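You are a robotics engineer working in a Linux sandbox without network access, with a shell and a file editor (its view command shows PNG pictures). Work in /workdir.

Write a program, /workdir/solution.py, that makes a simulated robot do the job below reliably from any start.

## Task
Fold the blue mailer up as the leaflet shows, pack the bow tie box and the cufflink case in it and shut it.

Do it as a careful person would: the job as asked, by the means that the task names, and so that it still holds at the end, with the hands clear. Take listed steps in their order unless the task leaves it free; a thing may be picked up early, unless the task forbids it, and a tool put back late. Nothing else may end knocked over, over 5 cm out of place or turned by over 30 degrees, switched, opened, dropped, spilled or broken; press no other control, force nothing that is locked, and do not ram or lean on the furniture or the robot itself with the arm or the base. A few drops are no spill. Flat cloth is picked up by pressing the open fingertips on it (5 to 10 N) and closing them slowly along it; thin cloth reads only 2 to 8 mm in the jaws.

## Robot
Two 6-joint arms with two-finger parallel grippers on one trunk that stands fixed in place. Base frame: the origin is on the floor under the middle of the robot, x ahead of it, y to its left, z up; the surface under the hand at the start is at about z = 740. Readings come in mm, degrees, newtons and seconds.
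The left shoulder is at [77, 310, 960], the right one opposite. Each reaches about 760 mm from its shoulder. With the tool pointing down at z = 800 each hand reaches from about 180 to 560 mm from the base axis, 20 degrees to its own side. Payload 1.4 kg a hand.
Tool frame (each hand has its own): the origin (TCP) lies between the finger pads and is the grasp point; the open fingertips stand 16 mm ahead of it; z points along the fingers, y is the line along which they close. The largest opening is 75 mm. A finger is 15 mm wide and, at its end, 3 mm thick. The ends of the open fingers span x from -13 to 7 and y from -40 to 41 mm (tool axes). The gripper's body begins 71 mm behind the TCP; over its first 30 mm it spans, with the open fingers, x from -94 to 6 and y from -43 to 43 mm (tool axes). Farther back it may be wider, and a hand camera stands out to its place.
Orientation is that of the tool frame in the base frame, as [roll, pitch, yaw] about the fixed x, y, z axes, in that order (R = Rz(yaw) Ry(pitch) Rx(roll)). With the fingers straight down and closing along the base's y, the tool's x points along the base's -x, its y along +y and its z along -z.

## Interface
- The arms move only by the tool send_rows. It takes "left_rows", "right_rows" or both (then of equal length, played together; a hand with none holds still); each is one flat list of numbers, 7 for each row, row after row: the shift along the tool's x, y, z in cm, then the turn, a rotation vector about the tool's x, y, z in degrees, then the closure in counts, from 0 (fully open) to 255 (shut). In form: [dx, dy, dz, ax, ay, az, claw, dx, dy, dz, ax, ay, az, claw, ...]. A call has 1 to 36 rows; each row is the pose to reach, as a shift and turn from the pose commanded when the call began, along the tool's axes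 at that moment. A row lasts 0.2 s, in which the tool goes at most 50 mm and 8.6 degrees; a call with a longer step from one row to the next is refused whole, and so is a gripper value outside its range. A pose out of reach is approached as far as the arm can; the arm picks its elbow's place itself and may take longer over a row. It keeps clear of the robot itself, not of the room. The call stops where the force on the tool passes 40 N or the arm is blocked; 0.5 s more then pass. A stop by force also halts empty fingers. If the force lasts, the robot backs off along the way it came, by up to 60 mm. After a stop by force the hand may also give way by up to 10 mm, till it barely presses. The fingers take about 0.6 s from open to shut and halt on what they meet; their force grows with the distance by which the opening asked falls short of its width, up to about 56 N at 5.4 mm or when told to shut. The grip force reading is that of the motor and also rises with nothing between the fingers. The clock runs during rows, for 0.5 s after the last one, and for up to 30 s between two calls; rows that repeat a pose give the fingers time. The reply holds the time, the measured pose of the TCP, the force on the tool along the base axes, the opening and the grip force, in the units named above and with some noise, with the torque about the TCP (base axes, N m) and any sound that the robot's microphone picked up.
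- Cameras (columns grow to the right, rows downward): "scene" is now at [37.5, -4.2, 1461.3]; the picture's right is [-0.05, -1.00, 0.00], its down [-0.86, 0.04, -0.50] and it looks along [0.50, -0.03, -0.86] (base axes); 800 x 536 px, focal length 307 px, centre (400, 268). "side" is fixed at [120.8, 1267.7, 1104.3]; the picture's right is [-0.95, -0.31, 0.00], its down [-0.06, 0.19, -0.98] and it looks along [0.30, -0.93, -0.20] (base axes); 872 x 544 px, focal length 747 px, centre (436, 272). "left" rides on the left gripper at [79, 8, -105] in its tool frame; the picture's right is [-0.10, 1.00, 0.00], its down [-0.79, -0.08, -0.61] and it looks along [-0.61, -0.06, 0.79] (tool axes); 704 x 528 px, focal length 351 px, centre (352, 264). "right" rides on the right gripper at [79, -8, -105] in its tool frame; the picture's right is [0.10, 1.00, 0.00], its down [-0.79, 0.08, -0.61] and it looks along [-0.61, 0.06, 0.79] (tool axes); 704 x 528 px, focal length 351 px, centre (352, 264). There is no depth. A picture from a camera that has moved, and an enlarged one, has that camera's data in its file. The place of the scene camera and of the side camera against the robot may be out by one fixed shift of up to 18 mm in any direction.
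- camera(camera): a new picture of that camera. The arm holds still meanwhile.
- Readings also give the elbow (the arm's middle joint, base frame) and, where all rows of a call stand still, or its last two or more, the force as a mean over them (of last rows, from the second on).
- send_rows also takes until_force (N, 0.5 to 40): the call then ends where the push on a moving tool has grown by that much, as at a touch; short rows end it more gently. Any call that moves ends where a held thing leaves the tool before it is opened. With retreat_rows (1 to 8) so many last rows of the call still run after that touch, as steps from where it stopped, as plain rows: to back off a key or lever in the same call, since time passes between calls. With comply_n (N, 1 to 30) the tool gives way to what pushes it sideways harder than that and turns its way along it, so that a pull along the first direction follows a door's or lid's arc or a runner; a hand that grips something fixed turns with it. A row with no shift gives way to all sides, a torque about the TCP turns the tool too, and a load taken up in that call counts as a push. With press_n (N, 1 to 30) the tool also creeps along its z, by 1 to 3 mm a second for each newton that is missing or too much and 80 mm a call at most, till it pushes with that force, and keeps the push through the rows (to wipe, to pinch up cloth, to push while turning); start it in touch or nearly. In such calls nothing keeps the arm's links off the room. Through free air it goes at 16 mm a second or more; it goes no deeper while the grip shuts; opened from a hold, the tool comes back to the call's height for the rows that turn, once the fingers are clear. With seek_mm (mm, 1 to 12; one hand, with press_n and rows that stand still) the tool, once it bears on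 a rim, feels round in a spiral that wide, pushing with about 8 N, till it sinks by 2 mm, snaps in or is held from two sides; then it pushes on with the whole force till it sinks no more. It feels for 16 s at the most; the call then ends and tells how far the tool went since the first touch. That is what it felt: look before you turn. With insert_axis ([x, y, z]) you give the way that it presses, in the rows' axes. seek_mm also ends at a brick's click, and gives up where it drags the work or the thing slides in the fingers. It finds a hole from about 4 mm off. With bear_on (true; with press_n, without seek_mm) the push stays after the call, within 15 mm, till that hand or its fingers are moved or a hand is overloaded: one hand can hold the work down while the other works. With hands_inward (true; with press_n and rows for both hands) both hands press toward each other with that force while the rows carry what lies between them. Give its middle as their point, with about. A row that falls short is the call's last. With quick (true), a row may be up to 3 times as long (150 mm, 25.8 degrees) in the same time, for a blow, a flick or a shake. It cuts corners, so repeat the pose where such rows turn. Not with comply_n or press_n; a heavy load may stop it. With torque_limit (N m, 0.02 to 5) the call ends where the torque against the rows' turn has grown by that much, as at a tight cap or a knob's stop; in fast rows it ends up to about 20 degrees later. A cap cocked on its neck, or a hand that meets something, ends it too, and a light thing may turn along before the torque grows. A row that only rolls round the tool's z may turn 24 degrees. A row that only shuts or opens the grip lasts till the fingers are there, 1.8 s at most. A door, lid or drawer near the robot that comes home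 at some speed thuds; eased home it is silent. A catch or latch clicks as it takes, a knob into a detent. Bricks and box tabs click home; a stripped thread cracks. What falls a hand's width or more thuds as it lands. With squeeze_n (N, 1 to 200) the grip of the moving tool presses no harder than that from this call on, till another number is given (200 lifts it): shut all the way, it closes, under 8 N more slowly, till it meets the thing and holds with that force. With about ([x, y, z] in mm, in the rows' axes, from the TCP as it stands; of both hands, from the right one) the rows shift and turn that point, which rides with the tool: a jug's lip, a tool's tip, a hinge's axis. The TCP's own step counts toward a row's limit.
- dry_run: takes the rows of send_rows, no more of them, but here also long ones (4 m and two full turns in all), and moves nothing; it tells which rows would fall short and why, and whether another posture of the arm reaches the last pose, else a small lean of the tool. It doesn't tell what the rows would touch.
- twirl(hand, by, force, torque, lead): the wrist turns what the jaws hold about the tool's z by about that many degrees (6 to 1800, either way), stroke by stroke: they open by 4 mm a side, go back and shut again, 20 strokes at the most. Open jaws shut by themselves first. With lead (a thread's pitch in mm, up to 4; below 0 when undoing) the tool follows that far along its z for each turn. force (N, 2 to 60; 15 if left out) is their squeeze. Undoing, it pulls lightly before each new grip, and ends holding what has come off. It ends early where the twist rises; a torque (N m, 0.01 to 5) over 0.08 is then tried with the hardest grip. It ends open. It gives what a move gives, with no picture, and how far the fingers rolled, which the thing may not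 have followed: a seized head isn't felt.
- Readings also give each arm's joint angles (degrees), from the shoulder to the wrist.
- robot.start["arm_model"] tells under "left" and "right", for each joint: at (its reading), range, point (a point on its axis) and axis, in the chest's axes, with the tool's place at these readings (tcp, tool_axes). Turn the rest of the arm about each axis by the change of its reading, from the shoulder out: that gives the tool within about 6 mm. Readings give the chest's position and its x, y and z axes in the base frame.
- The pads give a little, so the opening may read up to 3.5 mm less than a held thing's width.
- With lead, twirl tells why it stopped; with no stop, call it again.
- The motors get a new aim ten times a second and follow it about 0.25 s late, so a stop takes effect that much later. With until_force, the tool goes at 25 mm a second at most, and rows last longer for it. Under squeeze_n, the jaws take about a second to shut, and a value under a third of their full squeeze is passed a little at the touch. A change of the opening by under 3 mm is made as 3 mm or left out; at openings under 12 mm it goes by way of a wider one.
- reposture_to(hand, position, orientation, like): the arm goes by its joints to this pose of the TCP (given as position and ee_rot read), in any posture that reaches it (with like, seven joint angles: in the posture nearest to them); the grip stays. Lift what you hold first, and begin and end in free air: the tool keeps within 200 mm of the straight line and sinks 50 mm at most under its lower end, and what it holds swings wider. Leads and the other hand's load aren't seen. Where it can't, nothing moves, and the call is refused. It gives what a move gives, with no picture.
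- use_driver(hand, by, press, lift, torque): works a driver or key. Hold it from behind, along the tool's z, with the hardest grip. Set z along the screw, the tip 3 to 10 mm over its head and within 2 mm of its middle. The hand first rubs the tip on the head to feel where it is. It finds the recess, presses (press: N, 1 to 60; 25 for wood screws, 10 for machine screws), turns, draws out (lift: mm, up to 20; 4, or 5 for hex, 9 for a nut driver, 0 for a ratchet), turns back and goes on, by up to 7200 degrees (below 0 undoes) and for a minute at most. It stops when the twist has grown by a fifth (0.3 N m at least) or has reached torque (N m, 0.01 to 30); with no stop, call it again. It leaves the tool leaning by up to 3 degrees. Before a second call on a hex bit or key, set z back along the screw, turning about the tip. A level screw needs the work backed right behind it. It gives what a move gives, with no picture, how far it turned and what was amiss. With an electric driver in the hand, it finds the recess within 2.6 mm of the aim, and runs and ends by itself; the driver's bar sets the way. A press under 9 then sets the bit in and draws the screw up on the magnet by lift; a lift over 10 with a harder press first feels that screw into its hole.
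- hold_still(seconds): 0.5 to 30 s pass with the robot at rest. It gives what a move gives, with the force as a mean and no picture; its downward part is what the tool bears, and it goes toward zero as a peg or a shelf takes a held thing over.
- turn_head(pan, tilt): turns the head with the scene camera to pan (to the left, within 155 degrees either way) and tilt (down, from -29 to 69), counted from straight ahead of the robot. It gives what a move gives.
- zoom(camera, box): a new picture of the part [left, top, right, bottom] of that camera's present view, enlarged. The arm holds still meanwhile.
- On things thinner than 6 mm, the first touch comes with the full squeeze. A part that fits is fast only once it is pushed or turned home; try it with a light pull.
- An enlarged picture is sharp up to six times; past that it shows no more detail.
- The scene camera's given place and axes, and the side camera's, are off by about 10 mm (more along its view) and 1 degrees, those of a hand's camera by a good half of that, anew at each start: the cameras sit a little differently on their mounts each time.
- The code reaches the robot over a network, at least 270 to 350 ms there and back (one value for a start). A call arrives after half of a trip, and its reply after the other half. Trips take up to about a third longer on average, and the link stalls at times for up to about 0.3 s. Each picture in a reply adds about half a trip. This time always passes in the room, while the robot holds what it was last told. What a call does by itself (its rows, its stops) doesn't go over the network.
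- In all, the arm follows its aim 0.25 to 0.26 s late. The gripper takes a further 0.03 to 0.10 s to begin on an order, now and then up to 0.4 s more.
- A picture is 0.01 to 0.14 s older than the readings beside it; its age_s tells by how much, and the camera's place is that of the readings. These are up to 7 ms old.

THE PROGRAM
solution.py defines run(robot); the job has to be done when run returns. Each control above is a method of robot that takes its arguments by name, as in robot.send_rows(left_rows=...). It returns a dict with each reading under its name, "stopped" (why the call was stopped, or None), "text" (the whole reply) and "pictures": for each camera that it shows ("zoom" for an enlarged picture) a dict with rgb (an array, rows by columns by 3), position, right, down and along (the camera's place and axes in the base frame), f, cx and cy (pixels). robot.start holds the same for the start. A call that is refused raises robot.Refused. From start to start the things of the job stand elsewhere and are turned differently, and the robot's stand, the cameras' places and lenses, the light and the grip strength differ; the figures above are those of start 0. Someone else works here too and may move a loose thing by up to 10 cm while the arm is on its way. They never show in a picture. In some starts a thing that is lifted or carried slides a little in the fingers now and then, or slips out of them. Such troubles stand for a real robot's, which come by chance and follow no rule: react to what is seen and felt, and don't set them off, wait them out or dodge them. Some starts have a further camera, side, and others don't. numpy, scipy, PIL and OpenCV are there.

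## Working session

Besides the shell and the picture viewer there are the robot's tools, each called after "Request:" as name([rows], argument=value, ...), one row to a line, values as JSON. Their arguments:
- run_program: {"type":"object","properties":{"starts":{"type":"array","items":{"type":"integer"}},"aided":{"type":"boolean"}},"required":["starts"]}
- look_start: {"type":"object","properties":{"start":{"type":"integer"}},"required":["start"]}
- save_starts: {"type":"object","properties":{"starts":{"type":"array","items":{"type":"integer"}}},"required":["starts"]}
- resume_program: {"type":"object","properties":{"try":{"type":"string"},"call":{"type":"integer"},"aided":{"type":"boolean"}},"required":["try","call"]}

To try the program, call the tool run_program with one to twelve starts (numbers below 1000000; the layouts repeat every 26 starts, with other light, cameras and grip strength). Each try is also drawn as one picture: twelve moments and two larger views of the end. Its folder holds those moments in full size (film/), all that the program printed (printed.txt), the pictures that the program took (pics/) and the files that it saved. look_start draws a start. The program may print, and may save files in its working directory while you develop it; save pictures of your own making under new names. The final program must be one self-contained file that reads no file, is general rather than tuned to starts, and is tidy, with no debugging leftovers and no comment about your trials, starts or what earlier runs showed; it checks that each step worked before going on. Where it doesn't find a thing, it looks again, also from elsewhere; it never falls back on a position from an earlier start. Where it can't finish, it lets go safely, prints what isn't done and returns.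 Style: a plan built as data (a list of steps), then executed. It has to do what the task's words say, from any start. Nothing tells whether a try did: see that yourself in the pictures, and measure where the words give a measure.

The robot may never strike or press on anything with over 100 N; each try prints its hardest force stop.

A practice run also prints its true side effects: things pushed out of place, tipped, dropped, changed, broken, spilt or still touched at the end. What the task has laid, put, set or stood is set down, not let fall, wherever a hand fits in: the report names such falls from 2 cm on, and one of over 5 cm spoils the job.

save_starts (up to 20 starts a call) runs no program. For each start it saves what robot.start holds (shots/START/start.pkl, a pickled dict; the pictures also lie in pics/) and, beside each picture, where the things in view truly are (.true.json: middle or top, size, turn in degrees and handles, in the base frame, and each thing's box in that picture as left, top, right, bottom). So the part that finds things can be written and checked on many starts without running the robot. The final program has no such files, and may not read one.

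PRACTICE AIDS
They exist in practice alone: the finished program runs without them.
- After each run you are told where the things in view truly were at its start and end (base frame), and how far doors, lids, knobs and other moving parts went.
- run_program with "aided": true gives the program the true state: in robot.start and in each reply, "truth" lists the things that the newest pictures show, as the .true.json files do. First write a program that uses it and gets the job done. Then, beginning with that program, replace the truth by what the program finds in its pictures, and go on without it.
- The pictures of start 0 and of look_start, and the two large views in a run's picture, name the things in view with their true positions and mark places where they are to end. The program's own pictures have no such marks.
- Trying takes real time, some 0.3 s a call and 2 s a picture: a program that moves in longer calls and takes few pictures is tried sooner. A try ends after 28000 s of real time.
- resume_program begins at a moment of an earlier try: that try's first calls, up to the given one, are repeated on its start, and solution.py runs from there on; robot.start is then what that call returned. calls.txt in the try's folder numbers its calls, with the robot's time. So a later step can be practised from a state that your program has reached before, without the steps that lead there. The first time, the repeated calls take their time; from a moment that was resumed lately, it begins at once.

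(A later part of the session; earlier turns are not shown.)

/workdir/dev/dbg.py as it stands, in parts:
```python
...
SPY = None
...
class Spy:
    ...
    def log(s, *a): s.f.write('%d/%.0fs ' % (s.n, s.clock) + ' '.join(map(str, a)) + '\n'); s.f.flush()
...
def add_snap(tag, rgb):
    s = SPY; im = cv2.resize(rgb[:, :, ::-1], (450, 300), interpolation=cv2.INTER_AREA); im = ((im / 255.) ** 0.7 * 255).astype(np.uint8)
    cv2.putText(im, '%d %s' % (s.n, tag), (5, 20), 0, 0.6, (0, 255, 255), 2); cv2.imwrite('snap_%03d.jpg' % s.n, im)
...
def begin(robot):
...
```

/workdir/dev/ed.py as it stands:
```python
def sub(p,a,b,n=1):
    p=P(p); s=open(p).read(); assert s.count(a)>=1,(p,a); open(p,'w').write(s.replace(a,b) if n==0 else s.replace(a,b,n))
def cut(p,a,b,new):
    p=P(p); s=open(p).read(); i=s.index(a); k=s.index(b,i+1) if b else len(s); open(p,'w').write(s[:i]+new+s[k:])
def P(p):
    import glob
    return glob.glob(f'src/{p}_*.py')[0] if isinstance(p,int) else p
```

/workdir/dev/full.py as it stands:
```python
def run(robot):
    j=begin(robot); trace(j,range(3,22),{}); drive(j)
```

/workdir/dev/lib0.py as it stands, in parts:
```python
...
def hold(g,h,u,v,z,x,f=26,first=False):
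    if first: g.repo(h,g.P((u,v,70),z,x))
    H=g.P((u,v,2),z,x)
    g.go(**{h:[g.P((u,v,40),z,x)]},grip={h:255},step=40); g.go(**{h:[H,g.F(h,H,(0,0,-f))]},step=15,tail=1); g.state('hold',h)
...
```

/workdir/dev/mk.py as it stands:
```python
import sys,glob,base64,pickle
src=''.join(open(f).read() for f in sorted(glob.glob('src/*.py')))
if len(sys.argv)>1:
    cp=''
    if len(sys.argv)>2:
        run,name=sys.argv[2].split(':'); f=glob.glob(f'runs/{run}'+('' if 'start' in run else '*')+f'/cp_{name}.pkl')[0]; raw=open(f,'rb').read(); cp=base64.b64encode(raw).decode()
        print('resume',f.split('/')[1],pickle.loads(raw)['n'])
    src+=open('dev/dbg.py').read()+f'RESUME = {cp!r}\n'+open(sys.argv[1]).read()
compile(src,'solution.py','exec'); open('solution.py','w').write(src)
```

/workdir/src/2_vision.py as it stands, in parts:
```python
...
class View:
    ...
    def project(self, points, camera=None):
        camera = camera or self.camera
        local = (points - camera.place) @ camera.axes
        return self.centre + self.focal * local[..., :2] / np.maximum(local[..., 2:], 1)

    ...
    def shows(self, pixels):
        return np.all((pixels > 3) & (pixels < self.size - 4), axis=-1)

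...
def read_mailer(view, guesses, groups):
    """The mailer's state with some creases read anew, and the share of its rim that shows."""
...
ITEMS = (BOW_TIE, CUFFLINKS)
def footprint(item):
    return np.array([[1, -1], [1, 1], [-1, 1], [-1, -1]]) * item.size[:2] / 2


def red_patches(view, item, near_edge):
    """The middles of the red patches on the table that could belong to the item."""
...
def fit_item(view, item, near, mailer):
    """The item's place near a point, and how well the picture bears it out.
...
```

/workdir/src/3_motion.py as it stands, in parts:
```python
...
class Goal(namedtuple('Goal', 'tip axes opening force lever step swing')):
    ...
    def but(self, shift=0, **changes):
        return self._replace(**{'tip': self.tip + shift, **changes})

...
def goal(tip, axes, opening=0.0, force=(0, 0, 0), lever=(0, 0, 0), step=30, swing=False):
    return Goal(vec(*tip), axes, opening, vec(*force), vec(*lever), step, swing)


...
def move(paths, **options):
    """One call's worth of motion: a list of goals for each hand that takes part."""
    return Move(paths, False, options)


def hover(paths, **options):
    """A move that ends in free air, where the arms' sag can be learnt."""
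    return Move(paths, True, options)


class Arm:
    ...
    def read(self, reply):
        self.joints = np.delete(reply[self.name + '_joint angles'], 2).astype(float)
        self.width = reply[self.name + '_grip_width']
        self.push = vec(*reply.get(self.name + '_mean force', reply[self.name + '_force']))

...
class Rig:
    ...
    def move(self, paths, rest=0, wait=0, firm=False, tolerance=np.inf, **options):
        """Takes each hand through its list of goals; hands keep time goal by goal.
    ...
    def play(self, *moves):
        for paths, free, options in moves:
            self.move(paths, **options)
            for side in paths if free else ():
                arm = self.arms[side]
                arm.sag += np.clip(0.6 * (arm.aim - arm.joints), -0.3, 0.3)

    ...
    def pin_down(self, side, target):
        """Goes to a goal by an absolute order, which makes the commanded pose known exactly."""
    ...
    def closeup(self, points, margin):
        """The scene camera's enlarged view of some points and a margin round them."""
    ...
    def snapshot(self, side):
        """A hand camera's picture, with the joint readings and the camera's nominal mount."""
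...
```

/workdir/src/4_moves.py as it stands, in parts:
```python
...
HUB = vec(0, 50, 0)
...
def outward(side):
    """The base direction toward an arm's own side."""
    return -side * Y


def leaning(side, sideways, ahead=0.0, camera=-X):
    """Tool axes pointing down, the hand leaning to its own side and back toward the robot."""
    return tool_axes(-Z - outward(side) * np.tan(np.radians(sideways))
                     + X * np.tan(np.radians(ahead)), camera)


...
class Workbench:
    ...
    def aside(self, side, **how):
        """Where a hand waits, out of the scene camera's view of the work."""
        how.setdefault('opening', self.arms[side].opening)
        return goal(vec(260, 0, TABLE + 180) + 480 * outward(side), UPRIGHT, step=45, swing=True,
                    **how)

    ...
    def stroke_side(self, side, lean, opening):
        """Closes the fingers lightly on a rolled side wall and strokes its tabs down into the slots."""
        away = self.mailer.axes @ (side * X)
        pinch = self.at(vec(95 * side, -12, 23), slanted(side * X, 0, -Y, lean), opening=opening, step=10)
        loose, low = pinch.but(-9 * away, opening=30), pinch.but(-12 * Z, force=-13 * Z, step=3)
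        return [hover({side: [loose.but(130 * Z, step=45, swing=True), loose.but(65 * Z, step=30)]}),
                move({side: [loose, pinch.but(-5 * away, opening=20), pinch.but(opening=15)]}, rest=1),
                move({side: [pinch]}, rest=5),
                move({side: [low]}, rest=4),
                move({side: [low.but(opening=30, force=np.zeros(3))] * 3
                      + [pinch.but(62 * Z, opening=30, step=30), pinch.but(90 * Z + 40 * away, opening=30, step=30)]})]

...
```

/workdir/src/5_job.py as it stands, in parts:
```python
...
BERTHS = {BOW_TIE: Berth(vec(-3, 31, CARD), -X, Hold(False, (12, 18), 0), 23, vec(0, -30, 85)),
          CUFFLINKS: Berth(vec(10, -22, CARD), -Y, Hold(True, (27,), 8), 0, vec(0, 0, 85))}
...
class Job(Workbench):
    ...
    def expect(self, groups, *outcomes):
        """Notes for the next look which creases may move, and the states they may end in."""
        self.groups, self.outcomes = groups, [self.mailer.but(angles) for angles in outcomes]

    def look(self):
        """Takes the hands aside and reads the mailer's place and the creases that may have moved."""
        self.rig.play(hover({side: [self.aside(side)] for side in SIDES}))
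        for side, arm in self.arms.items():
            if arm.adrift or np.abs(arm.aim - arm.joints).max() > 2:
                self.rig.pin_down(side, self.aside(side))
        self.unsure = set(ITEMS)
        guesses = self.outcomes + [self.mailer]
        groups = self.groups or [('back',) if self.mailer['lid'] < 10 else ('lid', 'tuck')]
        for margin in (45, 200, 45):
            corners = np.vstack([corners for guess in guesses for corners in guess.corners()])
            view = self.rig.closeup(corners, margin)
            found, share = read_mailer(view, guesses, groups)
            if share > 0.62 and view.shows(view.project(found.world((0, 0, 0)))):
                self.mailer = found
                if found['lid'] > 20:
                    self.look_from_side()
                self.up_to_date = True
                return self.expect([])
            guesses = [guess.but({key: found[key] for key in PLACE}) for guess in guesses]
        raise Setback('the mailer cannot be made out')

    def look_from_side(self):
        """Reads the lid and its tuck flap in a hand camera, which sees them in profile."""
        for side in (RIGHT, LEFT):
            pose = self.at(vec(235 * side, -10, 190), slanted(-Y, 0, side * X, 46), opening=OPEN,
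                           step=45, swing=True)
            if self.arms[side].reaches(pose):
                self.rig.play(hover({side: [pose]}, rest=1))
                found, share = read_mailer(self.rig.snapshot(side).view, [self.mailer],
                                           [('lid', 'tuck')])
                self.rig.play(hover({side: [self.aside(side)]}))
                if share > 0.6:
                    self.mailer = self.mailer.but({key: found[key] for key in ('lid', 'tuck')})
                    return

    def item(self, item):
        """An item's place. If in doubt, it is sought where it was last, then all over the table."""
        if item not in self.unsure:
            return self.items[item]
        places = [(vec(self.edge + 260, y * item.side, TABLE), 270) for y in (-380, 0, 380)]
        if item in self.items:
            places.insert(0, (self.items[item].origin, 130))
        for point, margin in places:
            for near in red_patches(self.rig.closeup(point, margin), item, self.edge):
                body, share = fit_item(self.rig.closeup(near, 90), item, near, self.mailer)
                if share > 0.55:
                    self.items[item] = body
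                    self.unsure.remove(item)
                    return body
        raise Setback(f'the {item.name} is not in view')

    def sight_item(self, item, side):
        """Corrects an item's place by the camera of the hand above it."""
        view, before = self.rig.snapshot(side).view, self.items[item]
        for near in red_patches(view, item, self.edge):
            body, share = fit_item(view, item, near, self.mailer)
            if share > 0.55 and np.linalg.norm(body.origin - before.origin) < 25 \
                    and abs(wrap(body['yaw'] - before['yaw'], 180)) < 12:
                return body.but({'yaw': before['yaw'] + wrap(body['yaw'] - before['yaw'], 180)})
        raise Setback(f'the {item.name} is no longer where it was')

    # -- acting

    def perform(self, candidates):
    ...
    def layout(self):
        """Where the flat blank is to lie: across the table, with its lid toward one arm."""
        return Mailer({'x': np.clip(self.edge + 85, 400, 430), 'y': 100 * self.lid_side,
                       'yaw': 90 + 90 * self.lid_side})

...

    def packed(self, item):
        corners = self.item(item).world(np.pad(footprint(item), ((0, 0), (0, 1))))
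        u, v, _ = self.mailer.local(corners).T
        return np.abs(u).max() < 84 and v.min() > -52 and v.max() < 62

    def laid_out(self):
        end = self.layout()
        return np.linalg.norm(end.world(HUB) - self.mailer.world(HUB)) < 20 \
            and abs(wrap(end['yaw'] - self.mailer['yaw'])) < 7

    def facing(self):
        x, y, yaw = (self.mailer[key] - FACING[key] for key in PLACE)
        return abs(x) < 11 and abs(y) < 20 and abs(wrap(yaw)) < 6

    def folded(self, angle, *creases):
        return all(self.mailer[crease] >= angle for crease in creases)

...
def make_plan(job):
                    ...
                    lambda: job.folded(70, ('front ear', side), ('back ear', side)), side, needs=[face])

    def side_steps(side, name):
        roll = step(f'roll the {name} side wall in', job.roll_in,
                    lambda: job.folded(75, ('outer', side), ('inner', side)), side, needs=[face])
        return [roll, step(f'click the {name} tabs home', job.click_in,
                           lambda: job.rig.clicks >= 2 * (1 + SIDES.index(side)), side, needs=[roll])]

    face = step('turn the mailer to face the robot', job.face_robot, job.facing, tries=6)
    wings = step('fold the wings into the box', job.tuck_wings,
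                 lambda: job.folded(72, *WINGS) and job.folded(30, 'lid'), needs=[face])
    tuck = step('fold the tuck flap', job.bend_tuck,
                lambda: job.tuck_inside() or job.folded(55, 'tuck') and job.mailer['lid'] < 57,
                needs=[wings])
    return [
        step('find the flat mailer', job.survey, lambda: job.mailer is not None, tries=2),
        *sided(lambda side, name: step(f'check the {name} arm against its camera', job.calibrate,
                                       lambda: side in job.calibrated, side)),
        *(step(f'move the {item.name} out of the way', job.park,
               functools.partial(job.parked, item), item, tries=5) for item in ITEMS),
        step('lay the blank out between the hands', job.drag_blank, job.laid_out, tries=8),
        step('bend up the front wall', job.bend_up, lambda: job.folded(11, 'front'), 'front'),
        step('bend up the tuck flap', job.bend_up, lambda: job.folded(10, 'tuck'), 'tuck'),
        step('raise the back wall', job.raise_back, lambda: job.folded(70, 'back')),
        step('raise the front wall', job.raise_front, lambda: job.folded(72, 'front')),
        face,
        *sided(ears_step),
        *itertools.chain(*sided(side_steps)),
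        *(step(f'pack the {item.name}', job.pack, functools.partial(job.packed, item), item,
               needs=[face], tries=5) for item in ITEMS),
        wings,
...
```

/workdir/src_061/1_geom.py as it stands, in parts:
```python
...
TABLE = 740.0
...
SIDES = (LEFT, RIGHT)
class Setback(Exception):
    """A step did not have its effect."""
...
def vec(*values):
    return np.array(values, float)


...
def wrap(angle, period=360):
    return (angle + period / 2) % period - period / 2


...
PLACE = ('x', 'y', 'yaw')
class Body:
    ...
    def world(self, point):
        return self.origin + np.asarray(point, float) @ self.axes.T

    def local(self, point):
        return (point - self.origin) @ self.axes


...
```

```bash
cd /workdir && cat > /tmp/e.py <<'EOF'
exec(open('dev/ed.py').read())
sub(4,'''                move({side: [low.but(opening=30, force=np.zeros(3))] * 3
                      + [pinch.but(62 * Z, opening=30, step=30), pinch.but(90 * Z + 40 * away, opening=30, step=30)]})]''',
'''                move({side: [low.but(force=np.zeros(3))] + [released] * 3
                      + [released.but(74 * Z), released.but(102 * Z + 40 * away)]})]''')
sub(4,'''        return [hover({side: [loose.but(130 * Z''','''        released = pinch.but(-12 * Z, opening=30, step=30)
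        return [hover({side: [loose.but(130 * Z''')
cut(5,'''    def look(self):''','''    def look_from_side''','''    def hand_views(self):
        """Pictures of the table by each hand's camera, from high up on the arm's own side."""
        for side in SIDES:
            pose = goal(vec(320, 0, TABLE + 200) + 330 * outward(side), leaning(side, 15, -12),
                        OPEN, step=45, swing=True)
            self.rig.play(hover({side: [pose]}, rest=1))
            view = self.rig.snapshot(side).view
            self.rig.play(hover({side: [self.aside(side)]}))
            yield view

    def look(self):
        """Takes the hands aside and reads the mailer's place and the creases that may have moved."""
        def closeups():
            for margin in (45, 200, 45):
                corners = np.vstack([corners for guess in guesses for corners in guess.corners()])
                yield self.rig.closeup(corners, margin)

        self.rig.play(hover({side: [self.aside(side)] for side in SIDES}))
        for side, arm in self.arms.items():
            if arm.adrift or np.abs(arm.aim - arm.joints).max() > 2:
                self.rig.pin_down(side, self.aside(side))
        self.unsure = set(ITEMS)
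        guesses = self.outcomes + [self.mailer]
        groups = self.groups or [('back',) if self.mailer['lid'] < 10 else ('lid', 'tuck')]
        for view in itertools.chain(closeups(), self.hand_views()):
            found, share = read_mailer(view, guesses, groups)
            if share > 0.62 and view.shows(view.project(found.origin)):
                self.mailer = found
                if found['lid'] > 20:
                    self.look_from_side()
                self.up_to_date = True
                return self.expect([])
            if share > 0.3:
                guesses = [guess.but({key: found[key] for key in PLACE}) for guess in guesses]
        raise Setback('the mailer cannot be made out')

''')
cut(5,'''    def item(self''','''    def sight_item''','''    def item(self, item):
        """An item's place.

        If that is in doubt, it is sought where it was last, then all over the table, then by the
        hand cameras.
        """
        def sightings():
            for point, margin in places:
                for near in red_patches(self.rig.closeup(point, margin), item, self.edge):
                    yield self.rig.closeup(near, 90), near
            for view in self.hand_views():
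                for near in red_patches(view, item, self.edge):
                    yield view, near

        if item not in self.unsure:
            return self.items[item]
        places = [(vec(self.edge + 260, y * item.side, TABLE), 270) for y in (-380, 0, 380)]
        if item in self.items:
            places.insert(0, (self.items[item].origin, 130))
        for view, near in sightings():
            body, share = fit_item(view, item, near, self.mailer)
            if share > 0.55:
                self.items[item] = body
                self.unsure.remove(item)
                return body
        raise Setback(f'the {item.name} is not in view')

''')
cut(5,'''    def packed(self''','''    def facing''','''    def packed(self, item):
        """Whether an item lies in the box and, if it can be taken again, clear of the flaps."""
        body = self.item(item)
        u, v, _ = self.mailer.local(body.world(np.pad(footprint(item), ((0, 0), (0, 1))))).T
        inside = np.abs(u).max() < 95 and np.abs(v).max() < 68
        clear = np.abs(u).max() < 84 and v.min() > -52
        return inside and (clear or not BERTHS[item].hold.lengthwise)

    def laid_out(self, slack=1):
        end = self.layout()
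        return np.linalg.norm(end.world(HUB) - self.mailer.world(HUB)) < 20 * slack \\
            and abs(wrap(end['yaw'] - self.mailer['yaw'])) < 7 * slack

''')
sub(5,'''    face = step(''','''    between = step('keep the blank between the hands', job.drag_blank, lambda: job.laid_out(2.2))
    face = step(''')
sub(5,'''lambda: job.folded(11, 'front'), 'front'),''','''lambda: job.folded(11, 'front'), 'front',
             needs=[between], tries=6),''')
sub(5,'''lambda: job.folded(10, 'tuck'), 'tuck'),''','''lambda: job.folded(10, 'tuck'), 'tuck',
             needs=[between], tries=6),''')
EOF
python3 /tmp/e.py; cat > dev/x.py <<'EOF'
def run(robot):
    j=begin(robot); j.step=0
    for v in j.hand_views():
        add_snap('hand', v.rgb)
        for it in ITEMS:
            for near in red_patches(v,it,j.edge): fit_item(v,it,near,j.mailer)
        read_mailer(v,[j.mailer],[('back',)])
    SPY.log('DONE')
EOF
python3 dev/mk.py dev/x.py 062_start9:17
```

```text
resume 062_start9 228
```

```bash
cd /workdir && cat > /tmp/e.py <<'EOF'
exec(open('dev/ed.py').read())
cut(5,'''        step('bend up the front wall',''','''        face,''','''        front,
        flap,
        step('raise the back wall', job.raise_back, lambda: job.folded(70, 'back'), needs=[flap]),
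        step('raise the front wall', job.raise_front, lambda: job.folded(72, 'front'),
             needs=[front]),
''')
sub(5,'''    face = step(''','''    front = step('bend up the front wall', job.bend_up, lambda: job.folded(11, 'front'), 'front',
                 needs=[between], tries=6)
    flap = step('bend up the tuck flap', job.bend_up,
                lambda: job.folded(10, 'tuck') or job.folded(20, 'back'), 'tuck', needs=[between],
                tries=6)
    face = step(''')
EOF
python3 /tmp/e.py; python3 dev/mk.py dev/x.py 062_start9:17
```

```text
resume 062_start9 228
```

Request:
resume_program(try="062_start9", call=228, aided=true)

```text
start 9: the program ran to its end; ended at 564 s after 7 calls; force stops 0; side effects: none; picture: runs/063_start9/film.png
truly, at the start (base frame, mm): blue mailer middle [349.0, -9.0, 741.0], turned -67.0 degrees; bow tie box middle [513.0, 305.0, 749.0], turned 89.0 degrees; blue mailer inside top [353.0, -7.0, 743.0], turned -67.0 degrees; cufflink case middle [268.0, -333.0, 751.0], turned 47.0 degrees; blue mailer left outer wall middle [297.0, 112.0, 741.0], turned to -0.0 degrees (shut 90.0, open 0.0); blue mailer left wall top middle [282.0, 146.0, 741.0], turned to 0.0 degrees (shut 90.0, open 0.0); blue mailer right front ear middle [314.0, -156.0, 741.0], turned to -0.0 degrees (shut 90.0, open 0.0); blue mailer left inner wall middle [268.0, 179.0, 741.0], turned to 0.0 degrees (shut 90.0, open 0.0); blue mailer right outer wall middle [402.0, -130.0, 741.0], turned to -0.0 degrees (shut 90.0, open 0.0); blue mailer right wall top middle [416.0, -164.0, 741.0], turned to 0.0 degrees (shut 90.0, open 0.0); blue mailer left back ear middle [385.0, 139.0, 741.0], turned to 0.0 degrees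 (shut 90.0, open 0.0); blue mailer right inner wall middle [431.0, -197.0, 741.0], turned to 0.0 degrees (shut 90.0, open 0.0); blue mailer left front ear middle [218.0, 66.0, 741.0], turned to -0.0 degrees (shut 90.0, open 0.0); blue mailer front wall middle [265.0, -45.0, 741.0], turned to 0.0 degrees (shut 90.0, open 0.0); blue mailer right back ear middle [481.0, -84.0, 741.0], turned to 0.0 degrees (shut 90.0, open 0.0); blue mailer back wall middle [434.0, 28.0, 741.0], turned to -0.0 degrees (shut 90.0, open 0.0)
truly, at the end (base frame, mm): blue mailer middle [411.0, -1.0, 741.0], turned -90.0 degrees; bow tie box middle [366.0, 461.0, 749.0], turned -91.0 degrees; blue mailer inside top [415.0, -1.0, 743.0], turned -90.0 degrees; cufflink case middle [361.0, -460.0, 751.0], turned 90.0 degrees; blue mailer left wall top middle [411.0, 94.0, 809.0], turned to 81.3 degrees (shut 90.0, open 0.0); blue mailer left front ear middle [378.0, 94.0, 774.0], turned to 89.5 degrees (shut 90.0, open 0.0); blue mailer left lid wing middle [473.0, 110.0, 866.0], turned to 0.1 degrees (shut 90.0, open 0.0); blue mailer right front ear middle [377.0, -96.0, 774.0], turned to 89.5 degrees (shut 90.0, open 0.0); blue mailer right wall top middle [410.0, -97.0, 809.0], turned to 82.0 degrees (shut 90.0, open 0.0); blue mailer left outer wall middle [411.0, 97.0, 775.0], turned to 89.6 degrees (shut 90.0, open 0.0); blue mailer right lid wing middle [472.0, -114.0, 866.0], turned to 0.4 degrees (shut 90.0, open 0.0)
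truly, parts that move: blue mailer left outer wall turns from 90 (shut) to 0 (open) degrees: -0 at the start, -0 to 90.4 on the way, 89.6 at the end; blue mailer left wall top turns from 90 (shut) to 0 (open) degrees: 0 at the start, -0.2 to 98.1 on the way, 81.3 at the end; blue mailer right front ear turns from 90 (shut) to 0 (open) degrees: -0 at the start, -10.5 to 156.8 on the way, 89.5 at the end; blue mailer left inner wall turns from 90 (shut) to 0 (open) degrees: 0 at the start, -0.1 to 109.5 on the way, 98 at the end; blue mailer right outer wall turns from 90 (shut) to 0 (open) degrees: -0 at the start, -0 to 90.4 on the way, 89.6 at the end; blue mailer right wall top turns from 90 (shut) to 0 (open) degrees: 0 at the start, 0 to 98.9 on the way, 82 at the end; blue mailer left back ear turns from 90 (shut) to 0 (open) degrees: 0 at the start, -46.8 to 155.1 on the way, 89.5 at the end; blue mailer right inner wall turns from 90 (shut) to 0 (open) degrees: 0 at the start, 0 to 104.2 on the way, 97.3 at the end
```

```bash
cd /workdir && cat runs/063_start9/log.txt | cut -c1-200; python3 dev/vv.py $(ls runs/063_start9/view_* | sed 's/.*view_\([0-9]*\).pkl/063_start9:\1/')
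```

```text
231/557s   item bow 1.00 [372.4 460.9  89.8] err [ 6.4 -0.1  0.8] z749 t0 
231/557s   see 0.69 [420.8  -0.9 -89.8] err [9.8 0.1 0.2] t0 B=89/? 
232/560s    !! right hand out of reach, approached as far as the arm can: row 4 (row 4: joint 4 at its end (1 is at the shoulder); short by 15.0 mm and 2.0 degrees)
235/563s   item cuf 1.00 [ 369.7 -456.1   90.8] err [8.7 3.9 0.8] z751 t0 
235/563s   see 0.80 [418.    3.  -89.8] err [7.  4.  0.2] t0 B=88/? 
235/563s DONE
063_start9:231 0.9s 0.69 [420.6  -1.  -89.8] rt=82/82 rfe=89/90 lt=82/81 lfe=89/90 ro=90/90 lo=89/90 ri=98/97
063_start9:235 0.4s 0.80 [417.8   3.  -89.7] lt=82/81 lfe=89/90 rfe=89/90 lo=89/90 rt=82/82
```

View /workdir/view/s.png

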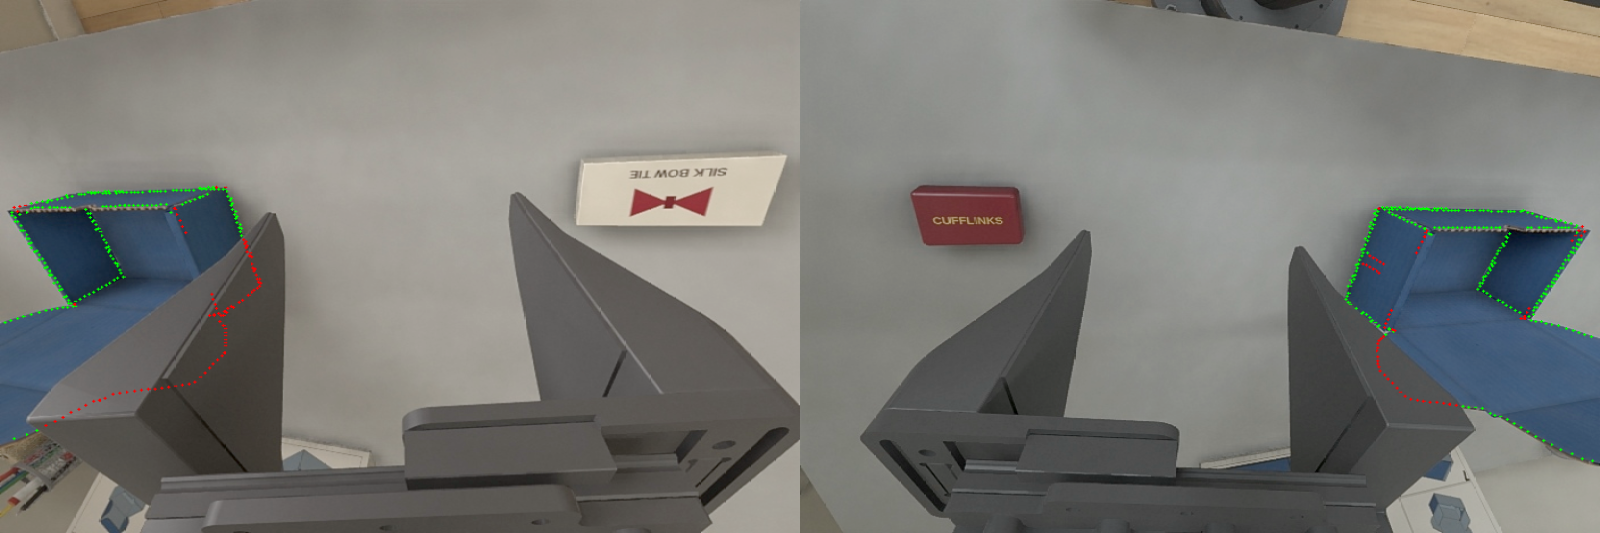

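```bash
cd /workdir && cat > /tmp/e.py <<'EOF'
exec(open('dev/ed.py').read())
sub(5,'''vec(320, 0, TABLE + 200) + 330 * outward(side), leaning(side, 15, -12),
                        OPEN, step=45''','''vec(320, 0, TABLE + 160) + 330 * outward(side), leaning(side, 18, -8),
                        step=45''')
EOF
python3 /tmp/e.py; python3 dev/mk.py dev/full.py; cp -r src src_064
```

```text
(no output)
```

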